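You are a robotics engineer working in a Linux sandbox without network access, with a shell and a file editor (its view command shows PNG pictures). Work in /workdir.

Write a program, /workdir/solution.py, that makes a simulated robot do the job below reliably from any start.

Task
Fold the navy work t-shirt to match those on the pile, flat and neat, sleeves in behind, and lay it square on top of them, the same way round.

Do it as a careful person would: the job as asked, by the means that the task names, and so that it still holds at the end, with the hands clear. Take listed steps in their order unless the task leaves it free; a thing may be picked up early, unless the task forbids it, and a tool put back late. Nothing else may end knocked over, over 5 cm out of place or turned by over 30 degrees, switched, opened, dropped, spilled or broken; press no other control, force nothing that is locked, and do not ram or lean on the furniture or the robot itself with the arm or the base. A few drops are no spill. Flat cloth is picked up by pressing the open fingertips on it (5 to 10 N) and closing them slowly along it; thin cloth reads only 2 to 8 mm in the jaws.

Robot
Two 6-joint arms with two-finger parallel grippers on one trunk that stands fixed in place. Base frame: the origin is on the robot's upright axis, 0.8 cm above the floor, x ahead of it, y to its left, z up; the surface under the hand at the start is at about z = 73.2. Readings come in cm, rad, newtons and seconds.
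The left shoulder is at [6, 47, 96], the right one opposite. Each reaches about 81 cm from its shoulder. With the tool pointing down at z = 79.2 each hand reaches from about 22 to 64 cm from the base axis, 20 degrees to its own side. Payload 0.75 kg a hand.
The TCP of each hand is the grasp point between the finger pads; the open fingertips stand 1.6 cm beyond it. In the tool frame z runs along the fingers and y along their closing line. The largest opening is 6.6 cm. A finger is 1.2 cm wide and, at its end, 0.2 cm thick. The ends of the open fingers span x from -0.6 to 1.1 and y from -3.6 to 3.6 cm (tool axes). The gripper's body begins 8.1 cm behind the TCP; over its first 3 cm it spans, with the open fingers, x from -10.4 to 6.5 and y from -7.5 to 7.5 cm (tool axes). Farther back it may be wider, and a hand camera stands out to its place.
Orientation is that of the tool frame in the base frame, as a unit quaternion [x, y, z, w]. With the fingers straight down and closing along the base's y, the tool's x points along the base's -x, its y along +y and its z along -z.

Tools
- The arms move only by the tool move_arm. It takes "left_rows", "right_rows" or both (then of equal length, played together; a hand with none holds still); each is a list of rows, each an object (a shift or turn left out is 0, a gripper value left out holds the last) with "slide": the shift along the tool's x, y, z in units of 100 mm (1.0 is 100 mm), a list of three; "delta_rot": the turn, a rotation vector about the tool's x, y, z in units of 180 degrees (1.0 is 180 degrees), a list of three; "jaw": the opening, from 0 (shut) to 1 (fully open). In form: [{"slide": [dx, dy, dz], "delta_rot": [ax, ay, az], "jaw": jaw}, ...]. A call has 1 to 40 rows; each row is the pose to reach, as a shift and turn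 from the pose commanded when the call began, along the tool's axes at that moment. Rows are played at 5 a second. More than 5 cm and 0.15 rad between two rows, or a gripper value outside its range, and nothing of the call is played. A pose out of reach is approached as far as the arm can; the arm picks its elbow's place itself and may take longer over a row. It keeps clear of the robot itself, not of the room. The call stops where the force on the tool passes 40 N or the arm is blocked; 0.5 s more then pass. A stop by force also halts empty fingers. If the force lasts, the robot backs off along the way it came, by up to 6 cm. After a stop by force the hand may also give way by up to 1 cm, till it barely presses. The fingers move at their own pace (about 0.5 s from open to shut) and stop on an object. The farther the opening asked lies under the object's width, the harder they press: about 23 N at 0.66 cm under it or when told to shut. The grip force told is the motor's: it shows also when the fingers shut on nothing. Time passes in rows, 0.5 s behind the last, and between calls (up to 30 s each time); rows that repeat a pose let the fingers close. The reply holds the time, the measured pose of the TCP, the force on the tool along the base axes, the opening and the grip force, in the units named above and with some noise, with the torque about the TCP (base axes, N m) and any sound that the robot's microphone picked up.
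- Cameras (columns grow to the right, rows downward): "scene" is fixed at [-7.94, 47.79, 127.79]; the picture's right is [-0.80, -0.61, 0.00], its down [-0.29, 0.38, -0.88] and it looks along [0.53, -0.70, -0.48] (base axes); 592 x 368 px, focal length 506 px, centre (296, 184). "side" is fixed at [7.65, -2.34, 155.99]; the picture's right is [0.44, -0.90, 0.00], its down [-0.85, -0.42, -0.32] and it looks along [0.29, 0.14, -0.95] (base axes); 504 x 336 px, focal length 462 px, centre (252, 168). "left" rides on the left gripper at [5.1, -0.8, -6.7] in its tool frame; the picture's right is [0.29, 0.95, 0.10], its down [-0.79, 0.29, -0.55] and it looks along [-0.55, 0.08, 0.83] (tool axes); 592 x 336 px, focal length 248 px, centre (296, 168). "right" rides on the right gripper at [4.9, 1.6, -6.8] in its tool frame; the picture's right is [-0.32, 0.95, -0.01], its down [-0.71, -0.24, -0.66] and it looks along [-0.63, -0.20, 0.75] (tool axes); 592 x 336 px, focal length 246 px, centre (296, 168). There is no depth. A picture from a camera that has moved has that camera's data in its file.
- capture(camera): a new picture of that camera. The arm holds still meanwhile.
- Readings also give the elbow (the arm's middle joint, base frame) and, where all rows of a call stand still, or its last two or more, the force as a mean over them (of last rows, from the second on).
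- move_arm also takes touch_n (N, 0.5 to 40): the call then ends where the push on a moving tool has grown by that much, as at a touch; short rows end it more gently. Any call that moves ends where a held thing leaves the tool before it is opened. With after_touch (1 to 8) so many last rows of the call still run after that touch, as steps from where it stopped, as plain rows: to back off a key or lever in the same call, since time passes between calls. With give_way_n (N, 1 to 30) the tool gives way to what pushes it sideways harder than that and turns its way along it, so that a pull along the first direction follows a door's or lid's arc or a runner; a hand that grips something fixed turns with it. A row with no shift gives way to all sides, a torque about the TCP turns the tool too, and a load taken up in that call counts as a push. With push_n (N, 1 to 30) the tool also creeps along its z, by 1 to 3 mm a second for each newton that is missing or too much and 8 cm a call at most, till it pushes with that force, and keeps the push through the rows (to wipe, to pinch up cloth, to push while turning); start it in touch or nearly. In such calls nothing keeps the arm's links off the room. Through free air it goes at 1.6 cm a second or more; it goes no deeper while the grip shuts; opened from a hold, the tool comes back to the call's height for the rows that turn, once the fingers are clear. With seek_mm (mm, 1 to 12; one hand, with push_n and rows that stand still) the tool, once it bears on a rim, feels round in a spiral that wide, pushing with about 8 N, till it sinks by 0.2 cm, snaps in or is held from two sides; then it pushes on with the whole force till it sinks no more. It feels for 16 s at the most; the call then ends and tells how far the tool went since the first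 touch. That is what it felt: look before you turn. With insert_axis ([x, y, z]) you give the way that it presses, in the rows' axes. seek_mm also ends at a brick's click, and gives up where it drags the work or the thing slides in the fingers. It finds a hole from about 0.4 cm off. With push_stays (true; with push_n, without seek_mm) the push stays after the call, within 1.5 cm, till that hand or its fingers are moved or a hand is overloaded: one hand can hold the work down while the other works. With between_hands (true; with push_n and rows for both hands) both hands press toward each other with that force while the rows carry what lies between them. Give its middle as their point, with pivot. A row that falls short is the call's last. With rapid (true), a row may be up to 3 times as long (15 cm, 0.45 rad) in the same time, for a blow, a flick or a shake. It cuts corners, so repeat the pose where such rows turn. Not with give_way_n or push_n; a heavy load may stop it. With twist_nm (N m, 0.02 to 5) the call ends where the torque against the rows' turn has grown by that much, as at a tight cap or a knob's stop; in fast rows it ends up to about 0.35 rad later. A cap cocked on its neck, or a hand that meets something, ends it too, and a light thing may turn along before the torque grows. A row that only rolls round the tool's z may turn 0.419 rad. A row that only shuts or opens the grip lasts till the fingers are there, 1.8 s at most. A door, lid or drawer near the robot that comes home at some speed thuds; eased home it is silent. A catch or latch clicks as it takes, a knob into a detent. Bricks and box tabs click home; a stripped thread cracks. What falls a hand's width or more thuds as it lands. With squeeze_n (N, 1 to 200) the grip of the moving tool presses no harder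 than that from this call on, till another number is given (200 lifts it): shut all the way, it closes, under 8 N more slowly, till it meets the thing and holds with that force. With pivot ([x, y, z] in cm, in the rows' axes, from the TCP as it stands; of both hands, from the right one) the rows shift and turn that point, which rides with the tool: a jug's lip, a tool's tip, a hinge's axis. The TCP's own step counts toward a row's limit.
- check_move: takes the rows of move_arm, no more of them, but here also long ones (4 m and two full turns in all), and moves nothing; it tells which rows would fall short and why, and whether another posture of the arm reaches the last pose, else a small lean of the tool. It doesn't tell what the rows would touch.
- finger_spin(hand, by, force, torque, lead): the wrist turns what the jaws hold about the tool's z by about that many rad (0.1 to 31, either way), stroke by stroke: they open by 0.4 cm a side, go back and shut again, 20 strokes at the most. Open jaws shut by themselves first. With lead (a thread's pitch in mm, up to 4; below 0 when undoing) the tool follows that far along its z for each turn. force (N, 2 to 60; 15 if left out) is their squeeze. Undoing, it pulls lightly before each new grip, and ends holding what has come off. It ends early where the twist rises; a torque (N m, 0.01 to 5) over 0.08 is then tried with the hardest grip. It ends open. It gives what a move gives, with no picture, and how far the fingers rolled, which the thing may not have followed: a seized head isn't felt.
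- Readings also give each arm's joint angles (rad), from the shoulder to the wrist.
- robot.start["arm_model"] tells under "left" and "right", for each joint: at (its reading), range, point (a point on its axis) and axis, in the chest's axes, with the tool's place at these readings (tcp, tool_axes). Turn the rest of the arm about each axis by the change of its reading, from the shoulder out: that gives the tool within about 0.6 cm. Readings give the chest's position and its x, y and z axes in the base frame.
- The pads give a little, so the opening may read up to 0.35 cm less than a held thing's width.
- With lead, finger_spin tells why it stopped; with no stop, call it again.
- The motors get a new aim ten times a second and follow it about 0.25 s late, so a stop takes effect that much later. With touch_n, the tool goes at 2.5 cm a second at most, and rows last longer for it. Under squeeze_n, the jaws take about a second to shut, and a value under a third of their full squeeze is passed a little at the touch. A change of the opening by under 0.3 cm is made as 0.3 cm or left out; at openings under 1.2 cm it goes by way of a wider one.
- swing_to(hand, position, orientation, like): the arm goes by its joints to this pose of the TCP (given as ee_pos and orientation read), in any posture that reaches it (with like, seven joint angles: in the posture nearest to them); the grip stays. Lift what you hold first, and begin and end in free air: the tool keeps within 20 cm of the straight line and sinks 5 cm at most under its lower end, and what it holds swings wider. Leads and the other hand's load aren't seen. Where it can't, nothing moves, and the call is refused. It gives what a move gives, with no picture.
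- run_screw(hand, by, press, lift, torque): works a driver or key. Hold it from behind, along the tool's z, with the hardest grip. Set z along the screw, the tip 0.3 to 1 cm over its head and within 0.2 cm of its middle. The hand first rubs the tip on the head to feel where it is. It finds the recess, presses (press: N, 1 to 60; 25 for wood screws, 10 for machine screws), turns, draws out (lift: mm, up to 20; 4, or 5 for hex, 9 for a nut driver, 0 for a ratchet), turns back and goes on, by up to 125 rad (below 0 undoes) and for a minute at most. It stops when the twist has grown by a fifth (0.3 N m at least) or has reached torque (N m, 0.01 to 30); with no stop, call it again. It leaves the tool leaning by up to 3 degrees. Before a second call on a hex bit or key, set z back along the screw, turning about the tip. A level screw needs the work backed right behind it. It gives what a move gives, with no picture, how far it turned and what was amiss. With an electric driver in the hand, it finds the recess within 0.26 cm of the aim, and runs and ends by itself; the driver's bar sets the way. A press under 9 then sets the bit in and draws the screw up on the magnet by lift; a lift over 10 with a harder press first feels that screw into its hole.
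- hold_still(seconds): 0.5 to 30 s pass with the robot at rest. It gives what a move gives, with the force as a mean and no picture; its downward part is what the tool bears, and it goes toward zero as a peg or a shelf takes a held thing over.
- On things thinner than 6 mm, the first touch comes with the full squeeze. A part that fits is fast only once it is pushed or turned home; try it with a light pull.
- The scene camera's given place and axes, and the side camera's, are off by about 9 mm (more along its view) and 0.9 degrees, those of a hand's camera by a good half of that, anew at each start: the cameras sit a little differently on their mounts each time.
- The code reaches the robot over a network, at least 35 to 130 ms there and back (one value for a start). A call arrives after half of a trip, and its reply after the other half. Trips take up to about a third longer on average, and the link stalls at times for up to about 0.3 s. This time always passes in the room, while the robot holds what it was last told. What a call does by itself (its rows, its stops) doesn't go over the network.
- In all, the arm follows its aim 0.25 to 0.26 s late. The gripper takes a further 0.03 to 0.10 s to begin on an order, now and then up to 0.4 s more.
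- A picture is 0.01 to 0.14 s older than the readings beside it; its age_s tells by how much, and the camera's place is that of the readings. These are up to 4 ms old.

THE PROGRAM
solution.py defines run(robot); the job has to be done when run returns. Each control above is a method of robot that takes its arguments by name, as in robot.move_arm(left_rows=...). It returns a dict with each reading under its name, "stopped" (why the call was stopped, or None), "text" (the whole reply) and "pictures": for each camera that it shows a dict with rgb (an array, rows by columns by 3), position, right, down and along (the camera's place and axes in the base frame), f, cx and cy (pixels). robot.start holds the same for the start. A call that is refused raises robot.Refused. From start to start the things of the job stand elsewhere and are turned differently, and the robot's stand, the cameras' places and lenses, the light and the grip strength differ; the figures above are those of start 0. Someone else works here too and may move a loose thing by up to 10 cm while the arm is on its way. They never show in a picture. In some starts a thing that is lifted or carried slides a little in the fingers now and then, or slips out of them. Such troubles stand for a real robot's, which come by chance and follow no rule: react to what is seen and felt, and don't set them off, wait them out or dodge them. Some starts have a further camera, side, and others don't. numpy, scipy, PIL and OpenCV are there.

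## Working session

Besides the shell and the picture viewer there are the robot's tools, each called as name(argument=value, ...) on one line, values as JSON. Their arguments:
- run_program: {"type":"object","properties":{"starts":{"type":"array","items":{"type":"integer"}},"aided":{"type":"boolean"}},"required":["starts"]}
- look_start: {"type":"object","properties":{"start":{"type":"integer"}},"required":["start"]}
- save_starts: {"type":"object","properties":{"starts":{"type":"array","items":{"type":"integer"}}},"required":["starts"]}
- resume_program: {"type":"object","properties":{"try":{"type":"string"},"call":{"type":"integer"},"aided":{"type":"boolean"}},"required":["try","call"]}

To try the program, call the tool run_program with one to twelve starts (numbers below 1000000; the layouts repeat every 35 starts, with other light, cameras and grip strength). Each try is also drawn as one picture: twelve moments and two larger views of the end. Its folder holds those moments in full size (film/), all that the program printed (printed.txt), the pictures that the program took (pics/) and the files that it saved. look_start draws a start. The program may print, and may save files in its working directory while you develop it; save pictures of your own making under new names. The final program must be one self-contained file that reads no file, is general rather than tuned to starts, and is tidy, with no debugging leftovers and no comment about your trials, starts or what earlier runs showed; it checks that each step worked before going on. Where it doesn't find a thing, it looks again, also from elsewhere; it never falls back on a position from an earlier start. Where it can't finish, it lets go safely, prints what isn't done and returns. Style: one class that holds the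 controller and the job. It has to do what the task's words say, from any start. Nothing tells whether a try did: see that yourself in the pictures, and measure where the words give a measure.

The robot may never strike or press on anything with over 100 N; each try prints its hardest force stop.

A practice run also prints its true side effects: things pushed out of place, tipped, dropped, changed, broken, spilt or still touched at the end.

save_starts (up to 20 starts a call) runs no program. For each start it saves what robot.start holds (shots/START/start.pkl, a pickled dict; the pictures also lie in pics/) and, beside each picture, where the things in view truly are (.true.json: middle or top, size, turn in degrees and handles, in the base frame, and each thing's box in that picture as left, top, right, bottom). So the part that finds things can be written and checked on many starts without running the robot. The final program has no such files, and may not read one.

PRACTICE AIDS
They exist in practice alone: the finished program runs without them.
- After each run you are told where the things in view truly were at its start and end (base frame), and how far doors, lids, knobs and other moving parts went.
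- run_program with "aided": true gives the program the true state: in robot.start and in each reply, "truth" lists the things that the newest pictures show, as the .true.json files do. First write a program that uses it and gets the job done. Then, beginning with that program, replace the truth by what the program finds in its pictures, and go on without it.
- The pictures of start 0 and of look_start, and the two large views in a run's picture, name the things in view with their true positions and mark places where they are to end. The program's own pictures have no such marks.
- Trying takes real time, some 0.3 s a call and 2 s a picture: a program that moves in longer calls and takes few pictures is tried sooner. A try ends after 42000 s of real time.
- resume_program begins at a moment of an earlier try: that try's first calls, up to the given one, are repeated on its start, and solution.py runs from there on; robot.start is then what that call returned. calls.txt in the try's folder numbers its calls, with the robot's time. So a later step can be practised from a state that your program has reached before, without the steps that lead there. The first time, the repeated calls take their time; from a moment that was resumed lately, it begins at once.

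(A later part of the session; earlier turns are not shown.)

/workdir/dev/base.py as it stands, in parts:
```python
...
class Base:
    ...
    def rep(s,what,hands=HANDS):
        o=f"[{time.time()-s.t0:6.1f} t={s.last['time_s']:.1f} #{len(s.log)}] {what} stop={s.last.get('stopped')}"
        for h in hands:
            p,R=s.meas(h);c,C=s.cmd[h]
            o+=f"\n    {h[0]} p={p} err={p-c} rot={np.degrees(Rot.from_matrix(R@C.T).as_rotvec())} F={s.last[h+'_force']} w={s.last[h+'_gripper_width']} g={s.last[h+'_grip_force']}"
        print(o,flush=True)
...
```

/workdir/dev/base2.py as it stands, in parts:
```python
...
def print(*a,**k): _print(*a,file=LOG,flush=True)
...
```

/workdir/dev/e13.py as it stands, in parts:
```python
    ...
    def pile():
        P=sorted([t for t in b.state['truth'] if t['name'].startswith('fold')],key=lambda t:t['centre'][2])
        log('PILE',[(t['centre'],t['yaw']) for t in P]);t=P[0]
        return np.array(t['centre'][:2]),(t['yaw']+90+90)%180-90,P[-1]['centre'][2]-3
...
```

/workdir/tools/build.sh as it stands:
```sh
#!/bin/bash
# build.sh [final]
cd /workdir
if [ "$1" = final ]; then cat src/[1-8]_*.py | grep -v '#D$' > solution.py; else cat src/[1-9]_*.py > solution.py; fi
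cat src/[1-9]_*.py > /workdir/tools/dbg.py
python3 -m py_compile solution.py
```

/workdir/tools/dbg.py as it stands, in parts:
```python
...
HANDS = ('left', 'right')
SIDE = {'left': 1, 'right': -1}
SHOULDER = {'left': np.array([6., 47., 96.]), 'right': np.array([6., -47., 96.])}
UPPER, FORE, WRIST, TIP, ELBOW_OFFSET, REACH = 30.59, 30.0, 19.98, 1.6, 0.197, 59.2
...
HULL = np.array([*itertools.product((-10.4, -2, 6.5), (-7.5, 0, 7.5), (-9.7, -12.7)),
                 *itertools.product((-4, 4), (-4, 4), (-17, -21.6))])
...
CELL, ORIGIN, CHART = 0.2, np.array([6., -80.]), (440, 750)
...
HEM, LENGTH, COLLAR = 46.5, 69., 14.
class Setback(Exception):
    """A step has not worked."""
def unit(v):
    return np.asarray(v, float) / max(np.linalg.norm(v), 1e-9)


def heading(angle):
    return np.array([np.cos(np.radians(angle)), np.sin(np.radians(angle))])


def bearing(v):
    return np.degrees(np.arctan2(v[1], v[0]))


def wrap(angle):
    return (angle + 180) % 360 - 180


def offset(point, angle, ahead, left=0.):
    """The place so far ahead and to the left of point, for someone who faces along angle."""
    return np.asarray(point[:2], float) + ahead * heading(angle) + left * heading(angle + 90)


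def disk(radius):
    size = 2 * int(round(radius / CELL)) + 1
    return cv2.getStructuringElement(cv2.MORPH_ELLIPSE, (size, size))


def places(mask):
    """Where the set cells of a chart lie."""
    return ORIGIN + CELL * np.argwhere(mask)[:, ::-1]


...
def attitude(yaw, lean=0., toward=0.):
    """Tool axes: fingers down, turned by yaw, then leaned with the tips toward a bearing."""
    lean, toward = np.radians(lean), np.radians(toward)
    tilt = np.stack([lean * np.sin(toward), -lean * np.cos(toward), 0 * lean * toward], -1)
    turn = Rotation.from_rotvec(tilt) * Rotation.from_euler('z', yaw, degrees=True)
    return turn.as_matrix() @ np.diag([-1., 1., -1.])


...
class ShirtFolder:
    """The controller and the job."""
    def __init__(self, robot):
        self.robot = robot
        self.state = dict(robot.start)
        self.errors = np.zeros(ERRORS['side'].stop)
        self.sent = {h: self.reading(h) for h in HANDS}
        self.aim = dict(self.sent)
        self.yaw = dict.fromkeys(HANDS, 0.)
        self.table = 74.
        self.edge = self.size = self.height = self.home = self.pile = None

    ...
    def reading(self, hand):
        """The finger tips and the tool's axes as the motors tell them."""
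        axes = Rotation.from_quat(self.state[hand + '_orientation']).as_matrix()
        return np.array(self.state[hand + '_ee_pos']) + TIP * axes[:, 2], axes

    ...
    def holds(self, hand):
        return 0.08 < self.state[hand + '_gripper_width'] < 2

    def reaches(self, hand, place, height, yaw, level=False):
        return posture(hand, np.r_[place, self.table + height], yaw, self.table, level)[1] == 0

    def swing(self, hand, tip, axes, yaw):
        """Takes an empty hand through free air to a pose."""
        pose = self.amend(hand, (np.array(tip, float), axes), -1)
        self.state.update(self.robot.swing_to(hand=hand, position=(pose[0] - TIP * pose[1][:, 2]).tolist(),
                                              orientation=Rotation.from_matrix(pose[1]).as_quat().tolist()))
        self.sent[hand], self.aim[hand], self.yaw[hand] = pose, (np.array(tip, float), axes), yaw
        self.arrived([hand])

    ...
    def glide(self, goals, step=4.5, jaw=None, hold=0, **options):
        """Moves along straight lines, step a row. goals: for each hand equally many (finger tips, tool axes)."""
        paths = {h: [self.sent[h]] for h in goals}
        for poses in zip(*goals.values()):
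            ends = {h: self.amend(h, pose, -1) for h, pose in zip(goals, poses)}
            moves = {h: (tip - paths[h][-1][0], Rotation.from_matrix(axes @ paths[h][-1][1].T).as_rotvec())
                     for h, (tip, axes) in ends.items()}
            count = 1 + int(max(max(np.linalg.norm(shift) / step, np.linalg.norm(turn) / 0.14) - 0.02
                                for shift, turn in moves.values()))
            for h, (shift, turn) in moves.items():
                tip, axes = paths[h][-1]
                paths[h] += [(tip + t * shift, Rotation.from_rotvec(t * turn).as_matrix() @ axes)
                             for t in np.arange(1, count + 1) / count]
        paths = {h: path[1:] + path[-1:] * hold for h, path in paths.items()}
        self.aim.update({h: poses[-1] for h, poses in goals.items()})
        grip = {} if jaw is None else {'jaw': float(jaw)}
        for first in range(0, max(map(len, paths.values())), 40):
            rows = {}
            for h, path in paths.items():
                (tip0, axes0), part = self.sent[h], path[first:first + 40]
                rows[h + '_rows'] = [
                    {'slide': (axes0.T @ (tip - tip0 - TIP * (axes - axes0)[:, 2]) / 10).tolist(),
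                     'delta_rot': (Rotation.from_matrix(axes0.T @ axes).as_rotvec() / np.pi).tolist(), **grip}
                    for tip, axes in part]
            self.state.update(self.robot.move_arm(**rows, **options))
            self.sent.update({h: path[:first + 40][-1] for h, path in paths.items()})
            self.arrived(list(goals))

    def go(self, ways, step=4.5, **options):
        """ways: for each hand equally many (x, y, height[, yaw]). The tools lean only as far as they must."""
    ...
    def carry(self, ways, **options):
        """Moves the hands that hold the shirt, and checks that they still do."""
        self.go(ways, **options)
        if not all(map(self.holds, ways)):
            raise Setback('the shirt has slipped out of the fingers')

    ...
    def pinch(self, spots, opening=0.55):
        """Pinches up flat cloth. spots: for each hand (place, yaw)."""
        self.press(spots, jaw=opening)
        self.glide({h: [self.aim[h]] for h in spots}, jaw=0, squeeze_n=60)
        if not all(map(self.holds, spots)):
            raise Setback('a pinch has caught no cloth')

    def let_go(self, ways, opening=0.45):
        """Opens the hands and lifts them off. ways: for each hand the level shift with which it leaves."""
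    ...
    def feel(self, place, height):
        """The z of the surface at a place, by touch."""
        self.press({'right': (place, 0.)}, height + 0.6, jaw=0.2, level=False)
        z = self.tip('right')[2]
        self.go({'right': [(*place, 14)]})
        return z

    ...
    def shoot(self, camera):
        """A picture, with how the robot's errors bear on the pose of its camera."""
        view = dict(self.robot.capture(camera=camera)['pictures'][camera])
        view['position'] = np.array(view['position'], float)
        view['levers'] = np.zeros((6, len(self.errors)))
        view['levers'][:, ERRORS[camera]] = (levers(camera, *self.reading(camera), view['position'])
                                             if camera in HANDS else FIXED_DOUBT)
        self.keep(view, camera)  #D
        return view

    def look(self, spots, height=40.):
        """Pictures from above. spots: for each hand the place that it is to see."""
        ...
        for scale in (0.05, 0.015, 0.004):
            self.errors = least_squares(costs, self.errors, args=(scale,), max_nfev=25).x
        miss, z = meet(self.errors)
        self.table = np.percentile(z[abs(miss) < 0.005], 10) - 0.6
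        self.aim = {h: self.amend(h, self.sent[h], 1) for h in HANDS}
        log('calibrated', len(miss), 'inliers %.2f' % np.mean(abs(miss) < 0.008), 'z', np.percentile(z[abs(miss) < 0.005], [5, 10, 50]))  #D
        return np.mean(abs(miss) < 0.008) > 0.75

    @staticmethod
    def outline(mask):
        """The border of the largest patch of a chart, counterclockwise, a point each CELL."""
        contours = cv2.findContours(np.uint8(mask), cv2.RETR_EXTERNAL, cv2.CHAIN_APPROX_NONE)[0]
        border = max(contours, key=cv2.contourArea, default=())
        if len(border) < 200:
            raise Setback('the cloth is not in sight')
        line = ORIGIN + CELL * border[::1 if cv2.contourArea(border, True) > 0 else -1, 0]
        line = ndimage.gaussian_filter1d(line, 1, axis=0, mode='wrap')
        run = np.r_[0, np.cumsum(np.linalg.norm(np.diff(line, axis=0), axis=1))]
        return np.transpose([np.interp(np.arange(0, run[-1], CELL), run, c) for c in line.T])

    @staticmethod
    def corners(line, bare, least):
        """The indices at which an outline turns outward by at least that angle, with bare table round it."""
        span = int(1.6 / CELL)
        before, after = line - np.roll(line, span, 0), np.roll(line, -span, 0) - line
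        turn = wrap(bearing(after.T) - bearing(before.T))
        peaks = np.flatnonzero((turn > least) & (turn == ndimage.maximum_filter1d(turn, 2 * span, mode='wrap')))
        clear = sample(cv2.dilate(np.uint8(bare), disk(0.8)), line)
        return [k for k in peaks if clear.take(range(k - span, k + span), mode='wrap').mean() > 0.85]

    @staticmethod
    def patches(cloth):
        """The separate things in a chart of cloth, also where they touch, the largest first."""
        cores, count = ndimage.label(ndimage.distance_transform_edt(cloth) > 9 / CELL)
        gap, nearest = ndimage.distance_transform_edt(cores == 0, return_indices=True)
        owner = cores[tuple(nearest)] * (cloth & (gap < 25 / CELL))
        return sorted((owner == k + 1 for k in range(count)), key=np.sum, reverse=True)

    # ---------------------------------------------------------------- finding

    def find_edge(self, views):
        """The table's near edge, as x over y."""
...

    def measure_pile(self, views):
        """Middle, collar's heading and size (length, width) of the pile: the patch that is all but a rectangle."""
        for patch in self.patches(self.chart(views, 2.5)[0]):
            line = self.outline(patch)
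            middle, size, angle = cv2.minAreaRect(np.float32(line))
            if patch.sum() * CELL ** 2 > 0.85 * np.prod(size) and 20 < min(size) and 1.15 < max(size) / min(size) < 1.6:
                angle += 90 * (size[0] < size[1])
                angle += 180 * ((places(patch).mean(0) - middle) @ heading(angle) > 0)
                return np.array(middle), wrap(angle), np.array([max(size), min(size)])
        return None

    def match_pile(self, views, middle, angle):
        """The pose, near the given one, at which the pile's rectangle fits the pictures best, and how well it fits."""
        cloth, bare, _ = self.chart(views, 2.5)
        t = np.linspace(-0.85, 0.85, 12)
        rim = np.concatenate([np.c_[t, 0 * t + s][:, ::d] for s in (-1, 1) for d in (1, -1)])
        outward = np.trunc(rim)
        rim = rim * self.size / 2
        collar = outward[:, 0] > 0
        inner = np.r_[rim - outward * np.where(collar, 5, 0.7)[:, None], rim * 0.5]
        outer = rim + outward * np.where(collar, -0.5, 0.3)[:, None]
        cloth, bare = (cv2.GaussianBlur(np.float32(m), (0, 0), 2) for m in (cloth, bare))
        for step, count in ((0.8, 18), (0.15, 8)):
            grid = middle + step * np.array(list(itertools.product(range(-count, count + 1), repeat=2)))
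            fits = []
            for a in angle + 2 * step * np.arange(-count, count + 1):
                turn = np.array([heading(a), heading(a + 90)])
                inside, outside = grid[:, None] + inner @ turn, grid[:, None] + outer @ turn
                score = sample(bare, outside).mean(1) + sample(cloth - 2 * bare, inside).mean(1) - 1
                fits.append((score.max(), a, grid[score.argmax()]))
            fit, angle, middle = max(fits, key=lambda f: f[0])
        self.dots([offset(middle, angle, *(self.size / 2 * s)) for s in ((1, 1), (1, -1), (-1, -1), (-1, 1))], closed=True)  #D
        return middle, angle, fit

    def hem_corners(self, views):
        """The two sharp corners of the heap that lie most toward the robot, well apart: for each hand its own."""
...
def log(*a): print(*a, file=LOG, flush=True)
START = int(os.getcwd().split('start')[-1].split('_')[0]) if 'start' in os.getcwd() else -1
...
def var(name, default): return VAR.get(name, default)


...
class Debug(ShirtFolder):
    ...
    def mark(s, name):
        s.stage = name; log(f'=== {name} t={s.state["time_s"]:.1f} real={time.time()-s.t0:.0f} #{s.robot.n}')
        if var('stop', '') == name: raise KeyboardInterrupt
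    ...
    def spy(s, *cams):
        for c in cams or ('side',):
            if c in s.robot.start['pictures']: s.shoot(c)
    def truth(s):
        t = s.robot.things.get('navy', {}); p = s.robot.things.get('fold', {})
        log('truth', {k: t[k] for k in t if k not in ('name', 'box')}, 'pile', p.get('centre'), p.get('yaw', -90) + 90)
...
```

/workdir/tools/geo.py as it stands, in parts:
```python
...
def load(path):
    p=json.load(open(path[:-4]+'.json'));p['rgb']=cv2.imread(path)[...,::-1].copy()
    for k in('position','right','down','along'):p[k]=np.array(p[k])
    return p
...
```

View /workdir/view/a.png

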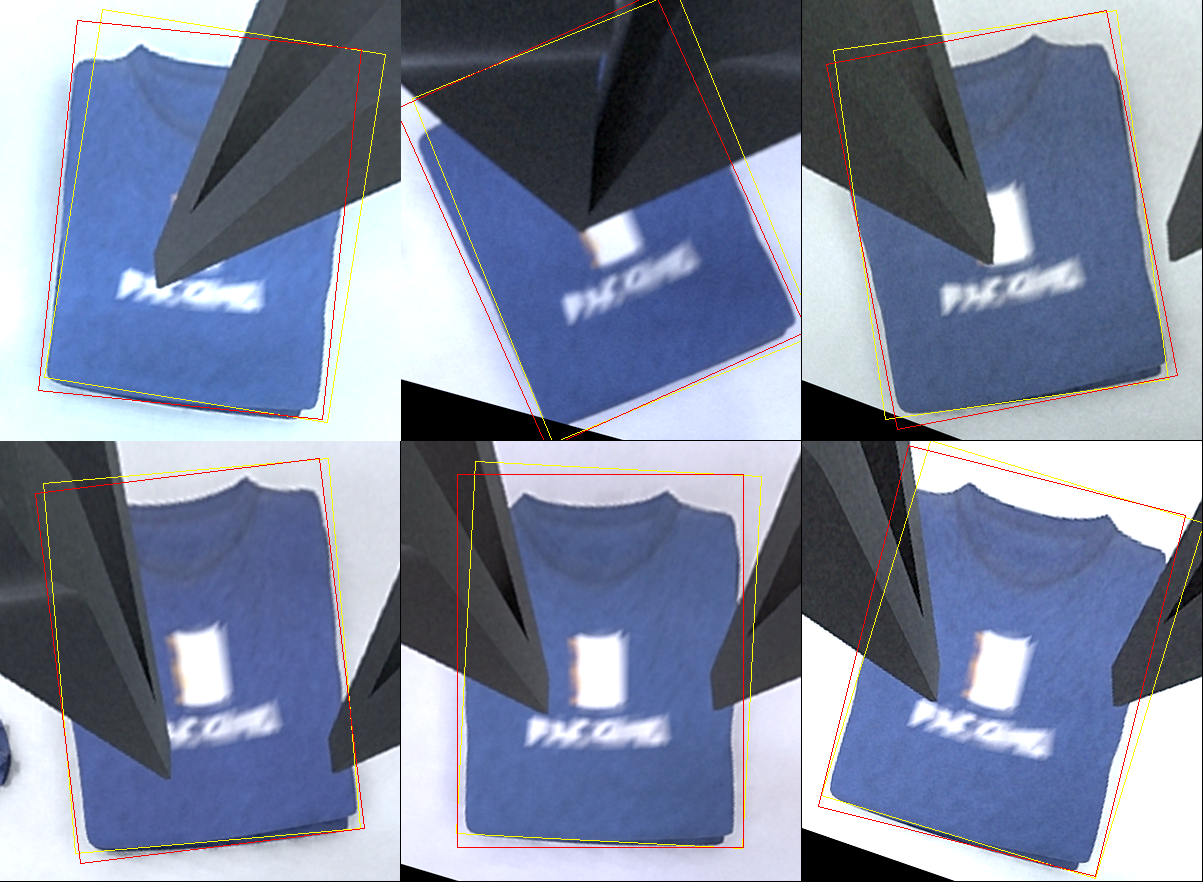

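```bash
cd /workdir
python3 - <<'E'
s=open('src/4_find.py').read()
a=s.index('    def measure_pile');b=s.index('    def match_pile')
s=s[:a]+'''    @staticmethod
    def badge(marks):
        """The middle of the largest solid patch of print, if there is one."""
        labels, count = ndimage.label(cv2.morphologyEx(np.uint8(marks), cv2.MORPH_OPEN, disk(1.6)))
        return places(max((labels == k + 1 for k in range(count)), key=np.sum)).mean(0) if count else None

    def measure_pile(self, views):
        """Finds the pile, the printed patch that is all but a rectangle, and takes its measures."""
        cloth, _, marks = self.chart(views, 2.5)
        for patch in self.patches(cloth):
            points, badge = places(patch), self.badge(marks & patch)
            middle, size, angle = cv2.minAreaRect(np.float32(points))
            if badge is None or len(points) * CELL ** 2 < 0.82 * np.prod(size) or not 1.1 < max(size) / min(size) < 1.6:
                continue
            angle += 90 * (size[0] < size[1])
            angle += 180 * ((points.mean(0) - middle) @ heading(angle) > 0)
            band = abs((points - middle) @ heading(angle)) < 10
            self.size = np.array([max(size), band.sum() * CELL ** 2 / 20])
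            self.badge_to_fold = (badge - middle) @ heading(angle) + max(size) / 2
            self.pile = np.array(middle), wrap(angle)
            log('pile', self.pile, self.size, self.badge_to_fold)  #D
            return True
        return False

'''+s[b:]
s=s.replace("np.where(collar, 5, 0.7)","np.where(collar, 4.5, 0.6)").replace("np.where(collar, -0.5, 0.3)[:, None]","0.6")
s+='''    def fold_line(self, views, neck, corner):
        """On the shirt laid face up: where the left fold line meets shoulder and hem. neck and corner are guesses."""
        cloth, bare, _ = self.chart(views)
        line = self.outline(cloth)
        corners = self.corners(line, bare, 30)
        self.dots(line[corners], (0, 255, 255))  #D
        tips = [(a, b) for a, b in itertools.permutations(corners, 2)
                if abs(np.linalg.norm(line[a] - line[b]) - COLLAR) < 2.5 and abs(bearing(line[a] - line[b]) - 100) < 30
                and np.linalg.norm((line[a] + line[b]) / 2 - neck) < 12]
        hems = [k for k in corners if np.linalg.norm(line[k] - corner) < 12]
        if not tips or not hems:
            raise Setback('collar and hem are not both in sight')

        def hollow(pair):
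            a, b = pair
            between = line.take(range(a, a + (b - a) % len(line)), 0, mode='wrap')
            return np.median((between - line[a]) @ heading(bearing(line[a] - line[b]) - 90))

        a, b = max(tips, key=hollow)
        if not 0.7 < hollow((a, b)) < 5:
            raise Setback('the collar is not in sight')
        seam = line.take(range(a, a - int(14 / CELL), -1), 0, mode='wrap')
        k = np.argmax(np.linalg.norm(seam - line[a], axis=1) > (self.size[1] - COLLAR) / 2 + var('sh', 0.9))
        shoulder = offset(seam[k], bearing(seam[k + 8] - seam[k - 8]), 0, -1.7)
        end = max(hems, key=lambda k: line[k] @ heading(55))
        hem = line.take(range(end, end - int(20 / CELL), -1), 0, mode='wrap')
        k = np.argmax(np.linalg.norm(hem - line[end], axis=1) > (HEM - self.size[1]) / 2 + var('hm', 0.))
        hem = offset(hem[k], bearing(hem[k + 15] - hem[k - 15]), 0, -1.7)
        self.dots([line[a], line[b], line[end], shoulder, hem])  #D
        log('fold line', line[a], line[b], hollow((a, b)), line[end], shoulder, hem)  #D
        return shoulder, hem

    def measure_strip(self, views, middle):
        """On the shirt with its sides folded in: the near and the far end of the line for the last fold."""
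        cloth, _, marks = self.chart(views, 0.8)
        x, y = ORIGIN[:, None, None] + CELL * np.indices(cloth.shape)[::-1]
        badge = self.badge(marks & (abs(x - middle[0]) < 16) & (abs(y - middle[1] + self.badge_to_fold) < 16))
        if badge is None:
            raise Setback('the print is not on top')
        line = self.outline(cloth & (abs(y - badge[1] - self.badge_to_fold) < 12))
        line = line[abs(line[:, 1] - badge[1] - self.badge_to_fold) < 11]
        near, far = (np.poly1d(np.polyfit(*line[side * (line[:, 0] - badge[0]) > 0].T[::-1], 1)) for side in (-1, 1))
        angle = -np.degrees(np.arctan((near[1] + far[1]) / 2))
        centre = offset(badge, angle, 0, self.badge_to_fold + var('fold', 1.5))
        ends = [offset(centre, angle, (edge(centre[1]) - centre[0]) * heading(angle)[0]) for edge in (near, far)]
        self.dots([badge, *ends])  #D
        log('strip', badge, ends, 'angle %.1f width %.1f taper %.1f off %.1f' % (angle, np.linalg.norm(ends[1] - ends[0]), 30 * (far[1] - near[1]), centre[0] - np.mean(ends, 0)[0]))  #D
        return ends

'''
open('src/4_find.py','w').write(s)
s=open('src/2_motion.py').read().replace("self.edge = self.size = self.height","self.edge = self.size = self.badge_to_fold = self.height");open('src/2_motion.py','w').write(s)
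E
cat > src/5_job.py <<'E'
    # ---------------------------------------------------------------- the job

    def survey(self):
        """Looks over the table from many sides, calibrates on that, and measures table and pile."""
        self.mark('survey')  #D
        views = []
        for hand in HANDS:
            self.swing(hand, (30, 45 * SIDE[hand], 113.4), attitude(0.), 0.)
            views.append(self.shoot(hand))
        fixed = [self.shoot(camera) for camera in ('scene', 'side') if camera in self.robot.start['pictures']]
        for hand in HANDS:
            for x, y, z, yaw, lean in ((35, 35, 116.4, -45., 0.), (42, 30, 114.4, -90., 0.), (42, 20, 104.4, -90., 15.),
                                       (34, 12, 104.4, 0., 15.), (39.5, 8, 93.5, 0., 20.), (41.5, 40, 108.4, 0., 15.)):
                yaw *= SIDE[hand]
                self.swing(hand, (x, y * SIDE[hand], z), attitude(yaw, lean, yaw + 180), yaw)
                views.append(self.shoot(hand))
        if not self.calibrate(views + fixed):
            raise Setback('the pictures do not fit together')
        self.edge = self.find_edge(views)
        if not self.measure_pile(views[1:2] + views[-6:]):
            raise Setback('the pile is not in sight')
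        cloth, bare, _ = self.chart(views)
        self.heap = places(self.patches(cloth)[0]).mean(0)
        free = places(cv2.erode(np.uint8(bare), disk(3.5)))
        spot = free[np.linalg.norm(free - (36, -22), axis=1).argmin()]
        top = self.feel(offset(self.pile[0], self.pile[1], -8), 4)
        self.table = self.feel(spot, 0)
        self.height = top - self.table
        log('table', self.table, 'height', self.height, 'edge', self.edge.c, 'heap', self.heap); self.truth()  #D

    def spread(self):
        """Lifts the shirt by the corners of its hem, and lays it face up with the collar toward the robot."""
        self.mark('spread')  #D
        corners = self.hem_corners(self.look({h: self.heap + (-8, 14 * SIDE[h]) for h in HANDS}))
        log('corners', corners); self.truth()  #D
        yaw = bearing(corners['left'] - corners['right']) - 90
        self.pinch({h: (offset(corners[h], yaw, 1.0, -0.3 * SIDE[h]), yaw) for h in HANDS}, 0.6)
        neck, axis = np.array([max(30., self.edge(0) + 6), -7.]), 12.

        def both(points, half):
            return {h: [(*offset(neck, axis, ahead, half * SIDE[h]), max(z, self.height + 2.5) if h == 'right' else z,
                         axis) for ahead, z in points] for h in HANDS}

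        self.carry(both([(5, 35), (0, 70), (-7, 72)], HEM / 2 - 1), hold=2)
        self.spy()  #D
        self.carry(both([(-3, 69), (13, 58), (31, 41), (12, 24), (36, 2), (37, 1.2)], HEM / 2 - 1.5), step=3.5)
        self.let_go({h: np.array([0.5, 0.5 * SIDE[h]]) for h in HANDS})
        return neck, offset(neck, axis, 37, HEM / 2)

    def fold_sides(self, neck, corner):
        """Hangs the shirt from one fold line, and lays it down out and back, so that both sides end up beneath."""
        self.mark('sides')  #D
        views = self.look({'left': corner + (-8, -6), 'right': neck + (4, 4)})
        self.spy(); self.truth()  #D
        shoulder, hem = self.fold_line(views, neck, corner)
        self.pinch({'left': (hem, 5.), 'right': (shoulder, 20.)})
        span = LENGTH - var('span', 6.5)
        end = np.array([max(32.5, self.edge(45) + 2), var('mid', 16.) - 31 + span / 2])
        start = (shoulder + hem) / 2
        stages = ((0.2, 46, 25, 18), (0.6, span - 4.5, 58, 42), (1, span, 90, 57))
        self.carry({h: [(*offset(start + t * (end - start), angle, SIDE[h] * gap / 2), z, angle)
                        for t, gap, angle, z in stages] for h in HANDS}, hold=3)
        self.spy()  #D
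        turn = self.size[1] + var('turn', 1.7)

        def both(points):
            return {h: [(*offset(end, 0, ahead, SIDE[h] * span / 2), z) for ahead, z in points] for h in HANDS}

        self.carry(both([(2.5, 54), (turn + 2, turn)]), step=3.5)
        self.carry(both([(turn - 3, turn - 2), (1.5, 2.5), (0, 1.2)]), step=3)
        self.let_go({h: np.array([0, 0.7 * SIDE[h]]) for h in HANDS})
        return end + (self.size[1] / 2 - 1, 0)

    def find_pile(self, middle, angle):
        """Looks where the pile is, starting from where it should be."""
        views = []
        for ahead in (-7, 3):
            views += self.look({'right': offset(middle, angle, ahead, -2)}, 44)
            middle, angle, fit = self.match_pile(views, middle, angle)
            log('pile', middle, '%.1f fit %.2f' % (angle, fit)); self.truth()  #D
            if fit > 0.2:
                self.pile = middle, angle
                return views
        raise Setback('the pile is not in sight')

    def turned_by(self, grip, goal):
        """The pile's heading once its point grip has been slid straight to goal."""
        lever, angle = grip - self.pile[0], self.pile[1]
        for shift in [(goal - grip) / 12] * 12:
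            turn = np.degrees((lever[0] * shift[1] - lever[1] * shift[0]) / (self.size @ self.size / 10 + lever @ lever))
            lever, angle = offset((0, 0), turn, *lever), angle + turn
        return angle

    def slide_pile(self, middle, angle):
        """Slides the pile to a pose with the finger tips on its top, at the point that also turns it as wanted."""
        grips = itertools.product(np.linspace(-0.3, 0.3, 13) * self.size[0], np.linspace(-0.35, 0.25, 7) * self.size[1])
        ways = [(offset(*self.pile, *grip), offset(middle, angle, *grip)) for grip in grips]
        grip, goal = min(ways, key=lambda way: abs(self.turned_by(*way) - angle)
                         + 0.1 * np.linalg.norm(way[1] - SHOULDER['right'][:2]))
        log('slide', grip, goal, self.turned_by(grip, goal))  #D
        self.press({'right': (grip, 0.)}, self.height, jaw=0.2, level=False)
        self.go({'right': [(*(goal + unit(goal - grip)), self.aim['right'][0][2] - self.table)]}, step=2.5)
        self.go({'right': [(*goal, self.height + 10)]})

    def stack(self, middle):
        """Lifts the shirt by its middle, so that it hangs doubled, and lays it on the pile, collar first."""
        self.mark('strip')  #D
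        views = self.look({'left': middle + (0, 2), 'right': middle + (0, -22)})
        self.spy(); self.truth()  #D
        near, far = self.measure_strip(views, middle)
        self.mark('fetch')  #D
        self.find_pile(*self.pile)
        self.home = self.pile
        dock = np.array(var('dock', (49., -24.))), 22.
        self.slide_pile(*dock)
        self.find_pile(*dock)
        self.mark('stack')  #D
        views = self.look({'left': middle + (0, 2), 'right': middle + (0, -22)})
        self.spy(); self.truth()  #D
        try:
            near, far = self.measure_strip(views, middle)
        except Setback as e:
            log(e)
        axis, inset = bearing(far - near), var('inset', 1.6)
        spots = {'left': offset(far, axis, -inset), 'right': offset(near, axis, inset + 0.3)}
        skew = next((a for a in np.arange(0., 60., 3.) if self.reaches('right', spots['right'], 0, axis + a, True)), 60.)
        log('skew', skew)  #D
        skews = {'left': -12., 'right': skew}
        self.pinch({h: (spots[h], axis + skews[h]) for h in HANDS})
        half = np.linalg.norm(spots['left'] - spots['right']) / 2 + var('taut', 0.8)

        def both(points):
            return {h: [(*offset(place, angle, half * SIDE[h]), z, angle + skews[h]) for place, z, angle in points]
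                    for h in HANDS}

        (centre, angle), length = self.pile, self.size[0]
        start, hang = (spots['left'] + spots['right']) / 2, self.height + length + 1
        fold = offset(centre, angle, -length / 2 + 1)
        over = offset(fold, angle, length + 2)
        self.carry(both([(start, 8, axis), (start + (0, -2), hang - 2, axis),
                         ((start + over) / 2, hang + 3, (axis + angle + 90) / 2), (over, hang + 2, angle + 90)]),
                   step=3.5, hold=3)
        self.spy('side', 'scene', 'left', 'right'); self.truth()  #D
        self.carry(both([(offset(fold, angle, ahead), z, angle + 90) for ahead, z in
                         ((length + 1, hang - 1), (length - 3, hang - 4), (1, self.height + 4), (-1, self.height + 2.5))]),
                   step=2.5)
        self.spy()  #D
        self.let_go({h: offset((0, 0), angle, -0.4, 0.6 * SIDE[h]) for h in HANDS})
        self.mark('check')  #D
        self.go({'left': [(38, 10, 25, 0)]})
        self.find_pile(*self.pile)
        self.chart(self.look({'right': offset(*self.pile, 8), 'left': offset(*self.pile, 0, 10)}), 5); self.spy(); self.truth()  #D

    def run(self):
        try:
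            self.survey()
            self.stack(self.fold_sides(*self.spread()))
        except (Setback, self.robot.Refused) as trouble:
            print(f'Not done: {trouble}')
            log('TROUBLE', trouble); self.spy('side', 'left', 'right')  #D


def run(robot):
    ShirtFolder(robot).run()
E
cat > tools/mock.py <<'E'
# kinematic dry run with faked perception: python3 tools/mock.py START
import sys,os,pickle,numpy as np,glob,json
from scipy.spatial.transform import Rotation as Rot
S=int(sys.argv[1]);os.makedirs(f'/tmp/mock_start{S}',exist_ok=True);os.chdir(f'/tmp/mock_start{S}')
ns={};exec(open('/workdir/dev/base.py').read(),ns);sys.path.insert(0,'/workdir/tools')
import dbg;from dbg import *
D=pickle.load(open(f'/tmp/new{S}.pkl','rb'))
class Refused(Exception):pass
class Robot:
    Refused=Refused
    def __init__(s):
        s.start=D['start'];s.p={h:np.array(s.start[h+'_ee_pos']) for h in HANDS};s.R={h:Rot.from_quat(s.start[h+'_orientation']).as_matrix() for h in s.p};s.w={h:6.6 for h in s.p};s.t=0;s.floor=0;s.q={}
    def reply(s):
        r=dict(stopped=None,text='',time_s=s.t,pictures={})
        for h in s.p:
            r[h+'_ee_pos']=s.p[h].tolist();r[h+'_orientation']=Rot.from_matrix(s.R[h]).as_quat().tolist()
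            r[h+'_force']=[0,0,10 if s.p[h][2]+1.6*s.R[h][2,2]<D['zt']+s.floor+0.4 else 0];r[h+'_gripper_width']=s.w[h];r[h+'_grip_force']=0
        return r
    def swing_to(s,hand,position,orientation,**k):
        s.p[hand]=np.array(position);s.R[hand]=Rot.from_quat(orientation).as_matrix();s.t+=1.5;s.q.pop(hand,0)
        if not ns['ok'](hand,s.p[hand],s.R[hand]):print('swing unreachable',hand,position)
        return s.reply()
    def capture(s,camera): return dict(pictures={camera:s.start['pictures'][camera]})
    def hold_still(s,seconds): s.t+=seconds;return s.reply()
    def move_arm(s,left_rows=None,right_rows=None,**k):
        assert not(left_rows and right_rows) or len(left_rows)==len(right_rows)
        B={h:(s.p[h],s.R[h]) for h in HANDS};n=len(left_rows or right_rows);assert 1<=n<=40;gap=99
        for i in range(n):
            for h,rows in(('left',left_rows),('right',right_rows)):
                if not rows:continue
                r=rows[i];p0,R0=B[h];p=p0+R0@np.array(r['slide'])*10;R=R0@Rot.from_rotvec(np.array(r['delta_rot'])*np.pi).as_matrix()
                m=3 if k.get('rapid') else 1
                assert np.linalg.norm(p-s.p[h])<=5*m,('step',h,p,s.p[h])
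                assert Rot.from_matrix(R@s.R[h].T).magnitude()<=0.15*m,'turn'
                q,d=ns['ik'](h,p,R)
                if q is None or abs(q).max()>3.0 or q[1]>1.21 or q[-2]>2.18:print(J.stage,'limit',h,p.round(1),q,d)
                elif h in s.q and abs(q-s.q[h]).max()>0.5:print(J.stage,'jump',h,p.round(1),s.q[h],q)
                if q is not None:s.q[h]=q
                s.p[h],s.R[h]=p,R
                if 'jaw' in r:s.w[h]=max(0.25,6.6*r['jaw'])
            a,b=[s.p[h]+(np.vstack([HULL,[[8,0,-8],[0,0,0]]])+[0,0,TIP])@s.R[h].T for h in HANDS];gap=min(gap,np.linalg.norm(a[:,None]-b,axis=2).min())
        if gap<6:print(J.stage,'hands close',round(gap,1),s.p)
        s.t+=0.5+0.2*n
        return s.reply()
R=Robot()
class Fake(Debug):
    def keep(s,*a):pass
    def show(s,*a):pass
    def dots(s,*a,**k):pass
    def calibrate(s,v):s.table=D['zt'];return True
    def V(s):
        s.errors=D['errors'];return [p for p in D['V'] if p['cam'] in HANDS]
    def chart(s,v,h=.4):
        o=Debug.chart(s,s.V(),h);s.errors=0*s.errors;return o
    def press(s,spots,height=0.,*a,**k):
        R.floor=height if height>2 else 0;return Debug.press(s,spots,height,*a,**k)
    def match_pile(s,v,m,a):return np.array(m),a,1
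    def fold_line(s,v,n,c):return offset(n,12,4,14),offset(c,12,-2,-9)
    def measure_strip(s,v,m):return m+(-14,0),m+(14,0)
exec(open('/workdir/tools/mock_extra.py').read()) if os.path.exists('/workdir/tools/mock_extra.py') else 0
J=Fake(R);J.run();print('done t=',round(R.t,1));os.system("grep -E '!!|===|TROU' log.txt | head -40")
E
tools/build.sh; python3 tools/mock.py 9; python3 tools/mock.py 1
```

```text
=== survey t=0.0 real=0 #0
=== spread t=32.1 real=0 #39
=== sides t=55.4 real=1 #51
=== strip t=77.8 real=1 #65
=== fetch t=81.7 real=1 #69
=== stack t=92.6 real=1 #78
=== check t=116.0 real=1 #96
stack hands close 2.9 {'left': array([57.64, 16.34, 86.01]), 'right': array([32.97, 15.52, 85.8 ])}
stack hands close 4.7 {'left': array([ 62.08,  -3.09, 116.38]), 'right': array([ 71.69, -28.74, 117.08])}
stack limit left [ 26.3 -16.9  91.9] [ 1.26  0.89  0.    0.71 -0.    1.01  3.01] 58.600397131053036
done t= 125.9
=== survey t=0.0 real=0 #0
=== spread t=32.1 real=0 #39
=== sides t=54.3 real=1 #50
=== strip t=77.1 real=1 #64
=== fetch t=81.0 real=1 #68
=== stack t=92.7 real=1 #77
=== check t=116.1 real=1 #95
stack hands close 2.9 {'left': array([58.27, 16.36, 86.3 ]), 'right': array([33.63, 15.52, 86.1 ])}
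stack hands close 4.8 {'left': array([ 61.97,  -3.14, 116.46]), 'right': array([ 71.58, -28.78, 117.15])}
stack limit left [ 26.4 -16.9  92.2] [ 1.26  0.89  0.    0.7  -0.    1.02  3.01] 58.6603162985298
done t= 126.0
```

```bash
cd /workdir; echo '{"5":{"mid":18},"9":{"mid":18},"3":{"mid":17},"0":{"mid":17},"30":{"mid":14},"7":{"mid":13},"28":{"mid":12},"8":{"mid":14}}' > src/var.json
```

```text
(no output)
```

run_program(starts=[3,5,9,26,30,0,1,2,7,8,10,28], aided=true)

```text
start 3: the program ran to its end; ended at 112 s after 85 calls; force stops 0; side effects: work pile was pushed out of place; picture: runs/019_start3/film.png
truly, at the start (base frame, cm): navy work t-shirt middle [35.2, 6.4, 75.3], its own corners (two of the hem, then the upper outer ends) [[22.8, -8.9, 73.7], [19.6, 20.6, 74.0], [41.2, 29.9, 74.0], [38.4, -12.5, 76.0]], the middle of its top edge [48.3, 10.5, 74.4], 32% lying open; folded work t-shirt middle [49.1, -37.3, 76.5], turned -84.0 degrees; folded work t-shirt middle [49.8, -37.9, 74.5], turned -86.0 degrees
truly, at the end (base frame, cm): navy work t-shirt middle [45.0, 14.8, 74.7], its own corners (two of the hem, then the upper outer ends) [[56.9, 48.0, 73.8], [37.1, 49.0, 73.7], [46.7, -3.4, 75.8], [41.3, 1.4, 73.7]], the middle of its top edge [46.5, -10.4, 74.3], 46% lying open; folded work t-shirt middle [49.4, -24.0, 76.5], turned -64.0 degrees; folded work t-shirt middle [49.9, -25.1, 74.5], turned -67.0 degrees
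Not done: the right hand cannot reach [34. 21.]

start 5: the program ran to its end; ended at 112 s after 86 calls; force stops 0; side effects: work pile was pushed out of place; picture: runs/019_start5/film.png
truly, at the start (base frame, cm): navy work t-shirt middle [47.8, 12.5, 75.1], its own corners (two of the hem, then the upper outer ends) [[32.1, 0.7, 73.6], [36.1, 30.1, 73.8], [59.4, 33.8, 73.8], [46.3, -6.5, 75.8]], the middle of its top edge [61.5, 13.4, 74.2], 31% lying open
truly, at the end (base frame, cm): navy work t-shirt middle [44.2, 15.8, 74.2], its own corners (two of the hem, then the upper outer ends) [[49.6, 51.1, 73.6], [37.4, 49.9, 73.6], [48.3, -3.3, 74.4], [34.6, -0.5, 73.5]], the middle of its top edge [43.2, -10.3, 73.6], 45% lying open; folded work t-shirt middle [48.1, -23.2, 76.3], turned -81.0 degrees; folded work t-shirt middle [48.6, -23.3, 74.3], turned -83.0 degrees
Not done: the right hand cannot reach [34. 22.]

start 9: the program ran to its end; ended at 115 s after 86 calls; force stops 0; side effects: work pile was pushed out of place; picture: runs/019_start9/film.png
truly, at the start (base frame, cm): navy work t-shirt middle [41.7, 12.8, 74.9], its own corners (two of the hem, then the upper outer ends) [[34.5, -5.5, 73.4], [22.4, 21.6, 73.6], [40.2, 37.0, 73.7], [50.4, -4.1, 75.6]], the middle of its top edge [52.8, 20.8, 74.0], 32% lying open; folded work t-shirt middle [52.0, -32.7, 76.1], turned -82.0 degrees; folded work t-shirt middle [52.5, -33.0, 74.1], turned -84.0 degrees
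truly, at the end (base frame, cm): navy work t-shirt middle [44.3, 15.9, 74.2], its own corners (two of the hem, then the upper outer ends) [[55.5, 51.7, 73.4], [40.0, 49.8, 74.4], [49.7, -2.1, 74.8], [47.3, 3.6, 73.3]], the middle of its top edge [44.1, -11.3, 74.3], 51% lying open; folded work t-shirt middle [49.0, -23.9, 76.1], turned -68.0 degrees; folded work t-shirt middle [49.5, -24.6, 74.1], turned -71.0 degrees
Not done: the right hand cannot reach [33. 21.]

start 26: the program ran to its end; ended at 114 s after 86 calls; force stops 0; side effects: work pile was pushed out of place; picture: runs/019_start26/film.png
truly, at the start (base frame, cm): navy work t-shirt middle [38.3, 3.0, 75.1], its own corners (two of the hem, then the upper outer ends) [[27.3, -13.3, 73.5], [21.4, 15.8, 73.8], [42.1, 27.0, 73.8], [43.2, -15.4, 75.8]], the middle of its top edge [50.9, 8.4, 74.2], 32% lying open; folded work t-shirt middle [41.8, -41.3, 76.3], turned -89.0 degrees; folded work t-shirt middle [42.4, -42.1, 74.2], turned -92.0 degrees
truly, at the end (base frame, cm): navy work t-shirt middle [43.5, 14.6, 74.3], its own corners (two of the hem, then the upper outer ends) [[56.5, 46.6, 73.5], [32.8, 46.0, 73.5], [46.8, -2.1, 75.5], [40.5, 2.0, 73.4]], the middle of its top edge [46.4, -9.9, 74.1], 46% lying open; folded work t-shirt middle [52.3, -23.4, 76.3], turned -86.0 degrees; folded work t-shirt middle [52.8, -23.9, 74.2], turned -89.0 degrees
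Not done: the right hand cannot reach [33. 22.]

start 30: the program ran to its end; ended at 43 s after 48 calls; force stops 0; side effects: none; picture: runs/019_start30/film.png
truly, at the start (base frame, cm): navy work t-shirt middle [46.3, 2.4, 75.4], its own corners (two of the hem, then the upper outer ends) [[33.7, -12.7, 73.8], [30.8, 16.9, 74.1], [52.6, 25.9, 74.1], [49.2, -16.4, 76.1]], the middle of its top edge [59.4, 6.5, 74.5], 32% lying open; folded work t-shirt middle [46.8, -39.6, 76.6], turned -102.0 degrees; folded work t-shirt middle [47.0, -40.8, 74.6], turned -105.0 degrees
truly, at the end (base frame, cm): navy work t-shirt middle [46.3, 2.4, 75.4], its own corners (two of the hem, then the upper outer ends) [[33.7, -12.7, 73.8], [30.8, 16.9, 74.1], [52.6, 25.9, 74.1], [49.2, -16.4, 76.1]], the middle of its top edge [59.4, 6.5, 74.5], 32% lying open; folded work t-shirt middle [46.8, -39.6, 76.6], turned -102.0 degrees; folded work t-shirt middle [47.0, -40.8, 74.6], turned -105.0 degrees
Not done: the corners of the hem are not in sight

start 0: the program ran to its end; ended at 110 s after 87 calls; force stops 0; side effects: work pile was pushed out of place; picture: runs/019_start0/film.png
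truly, at the start (base frame, cm): navy work t-shirt middle [36.8, 7.3, 74.9], its own corners (two of the hem, then the upper outer ends) [[23.5, -7.2, 73.3], [22.0, 22.5, 73.6], [44.1, 30.5, 73.6], [38.9, -11.6, 75.6]], the middle of its top edge [50.0, 10.8, 74.0], 32% lying open
truly, at the end (base frame, cm): navy work t-shirt middle [44.4, 15.2, 74.1], its own corners (two of the hem, then the upper outer ends) [[60.2, 47.5, 73.3], [36.4, 48.9, 73.4], [48.5, -2.8, 74.0], [37.7, 0.2, 73.3]], the middle of its top edge [43.3, -9.4, 73.4], 46% lying open; folded work t-shirt middle [49.9, -22.8, 76.1], turned -88.0 degrees; folded work t-shirt middle [50.5, -24.1, 74.1], turned -90.0 degrees
Not done: the right hand cannot reach [33. 22.]

start 1: the program ran to its end; ended at 70 s after 62 calls; force stops 0; side effects: none; picture: runs/019_start1/film.png
truly, at the start (base frame, cm): navy work t-shirt middle [46.6, 5.2, 75.3], its own corners (two of the hem, then the upper outer ends) [[31.0, -6.8, 73.7], [34.7, 22.6, 74.0], [57.9, 26.7, 74.0], [45.4, -13.8, 76.0]], the middle of its top edge [60.3, 6.3, 74.4], 32% lying open
truly, at the end (base frame, cm): navy work t-shirt middle [54.3, -2.2, 74.6], its own corners (two of the hem, then the upper outer ends) [[73.9, -20.3, 77.0], [62.4, 22.4, 75.2], [41.8, 22.6, 74.2], [48.8, -25.4, 77.3]], the middle of its top edge [35.1, -7.3, 73.7], 47% lying open
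Not done: a move ended early (left hand out of reach, approached as far as the arm can)

start 2: the program ran to its end; ended at 68 s after 61 calls; force stops 0; side effects: none; picture: runs/019_start2/film.png
truly, at the start (base frame, cm): navy work t-shirt middle [32.5, 6.1, 76.3], its own corners (two of the hem, then the upper outer ends) [[17.5, -6.7, 74.8], [19.6, 22.9, 75.0], [42.6, 28.2, 75.0], [32.2, -13.0, 77.0]], the middle of its top edge [46.0, 7.9, 75.4], 32% lying open; folded work t-shirt middle [44.6, -46.4, 77.5], turned -89.0 degrees; folded work t-shirt middle [45.2, -47.4, 75.5], turned -91.0 degrees
truly, at the end (base frame, cm): navy work t-shirt middle [55.6, -0.8, 76.2], its own corners (two of the hem, then the upper outer ends) [[45.9, 8.3, 75.1], [59.9, 22.1, 76.1], [42.0, 11.6, 74.7], [69.3, -18.8, 74.7]], the middle of its top edge [62.8, -19.6, 74.8], 27% lying open
Not done: collar and hem are not both in sight

start 7: the program ran to its end; ended at 130 s after 93 calls; force stops 0; side effects: work pile was pushed out of place; work tee is still touched; picture: runs/019_start7/film.png
truly, at the start (base frame, cm): navy work t-shirt middle [35.0, -2.1, 75.8], its own corners (two of the hem, then the upper outer ends) [[19.8, -14.7, 74.2], [22.4, 14.9, 74.5], [45.5, 19.7, 74.5], [34.4, -21.2, 76.5]], the middle of its top edge [48.6, -0.6, 74.9], 32% lying open; folded work t-shirt middle [44.1, -50.1, 77.0], turned -86.0 degrees; folded work t-shirt middle [44.5, -50.1, 75.0], turned -89.0 degrees
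truly, at the end (base frame, cm): navy work t-shirt middle [64.9, -13.2, 97.3], its own corners (two of the hem, then the upper outer ends) [[71.9, 5.3, 86.2], [59.3, -26.4, 87.3], [61.3, -25.3, 84.9], [66.0, -2.1, 80.8]], the middle of its top edge [63.3, -16.6, 78.6], 12% lying open; folded work t-shirt middle [48.9, -23.1, 77.0], turned -82.0 degrees; folded work t-shirt middle [49.2, -23.6, 75.0], turned -84.0 degrees
Not done: a move ended early (left hand out of reach, approached as far as the arm can)

start 8: the program ran to its end; ended at 126 s after 90 calls; force stops 0; side effects: work pile was pushed out of place; work tee is still touched; picture: runs/019_start8/film.png
truly, at the start (base frame, cm): navy work t-shirt middle [42.5, -7.3, 75.4], its own corners (two of the hem, then the upper outer ends) [[26.3, -18.4, 73.9], [31.5, 10.8, 74.1], [54.9, 13.5, 74.1], [40.2, -26.3, 76.1]], the middle of its top edge [56.2, -7.0, 74.5], 32% lying open
truly, at the end (base frame, cm): navy work t-shirt middle [67.5, -15.7, 97.5], its own corners (two of the hem, then the upper outer ends) [[66.3, 1.6, 85.3], [66.3, -25.8, 86.5], [69.3, -28.0, 86.7], [64.9, -3.7, 79.2]], the middle of its top edge [70.1, -24.4, 79.1], 13% lying open; folded work t-shirt middle [48.9, -24.1, 76.6], turned -72.0 degrees
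Not done: a move ended early (left hand out of reach, approached as far as the arm can)

start 10: the program ran to its end; ended at 112 s after 87 calls; force stops 0; side effects: work pile was pushed out of place; picture: runs/019_start10/film.png
truly, at the start (base frame, cm): navy work t-shirt middle [48.0, 0.9, 74.8], its own corners (two of the hem, then the upper outer ends) [[30.6, -8.3, 73.3], [39.1, 20.2, 73.5], [62.7, 20.2, 73.6], [43.6, -17.6, 75.5]], the middle of its top edge [61.6, -0.3, 73.9], 31% lying open; folded work t-shirt middle [53.2, -44.4, 76.0], turned -94.0 degrees; folded work t-shirt middle [53.7, -45.6, 74.0], turned -96.0 degrees
truly, at the end (base frame, cm): navy work t-shirt middle [44.2, 14.5, 74.0], its own corners (two of the hem, then the upper outer ends) [[50.5, 49.0, 73.3], [35.6, 43.8, 73.2], [48.4, -3.1, 74.8], [36.8, -0.6, 73.3]], the middle of its top edge [43.2, -8.0, 73.5], 45% lying open; folded work t-shirt middle [51.8, -22.1, 76.0], turned -89.0 degrees; folded work t-shirt middle [52.4, -22.9, 74.0], turned -92.0 degrees
Not done: the right hand cannot reach [33. 22.]

start 28: the program ran to its end; ended at 132 s after 93 calls; force stops 0; side effects: work pile was pushed out of place; work tee is still touched; picture: runs/019_start28/film.png
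truly, at the start (base frame, cm): navy work t-shirt middle [46.7, -12.2, 75.8], its own corners (two of the hem, then the upper outer ends) [[33.5, -26.8, 74.2], [31.8, 2.8, 74.5], [53.9, 11.0, 74.5], [48.9, -31.2, 76.5]], the middle of its top edge [59.9, -8.7, 74.9], 31% lying open; folded work t-shirt middle [52.9, -52.0, 77.0], turned -70.0 degrees; folded work t-shirt middle [53.2, -53.1, 74.9], turned -73.0 degrees
truly, at the end (base frame, cm): navy work t-shirt middle [70.9, -20.8, 96.5], its own corners (two of the hem, then the upper outer ends) [[61.2, -13.7, 85.6], [70.9, -35.5, 88.0], [74.8, -34.7, 86.3], [67.1, -11.2, 78.5]], the middle of its top edge [75.2, -30.1, 78.5], 12% lying open; folded work t-shirt middle [50.0, -24.1, 77.0], turned -71.0 degrees
Not done: a move ended early (left hand out of reach, approached as far as the arm can)
```

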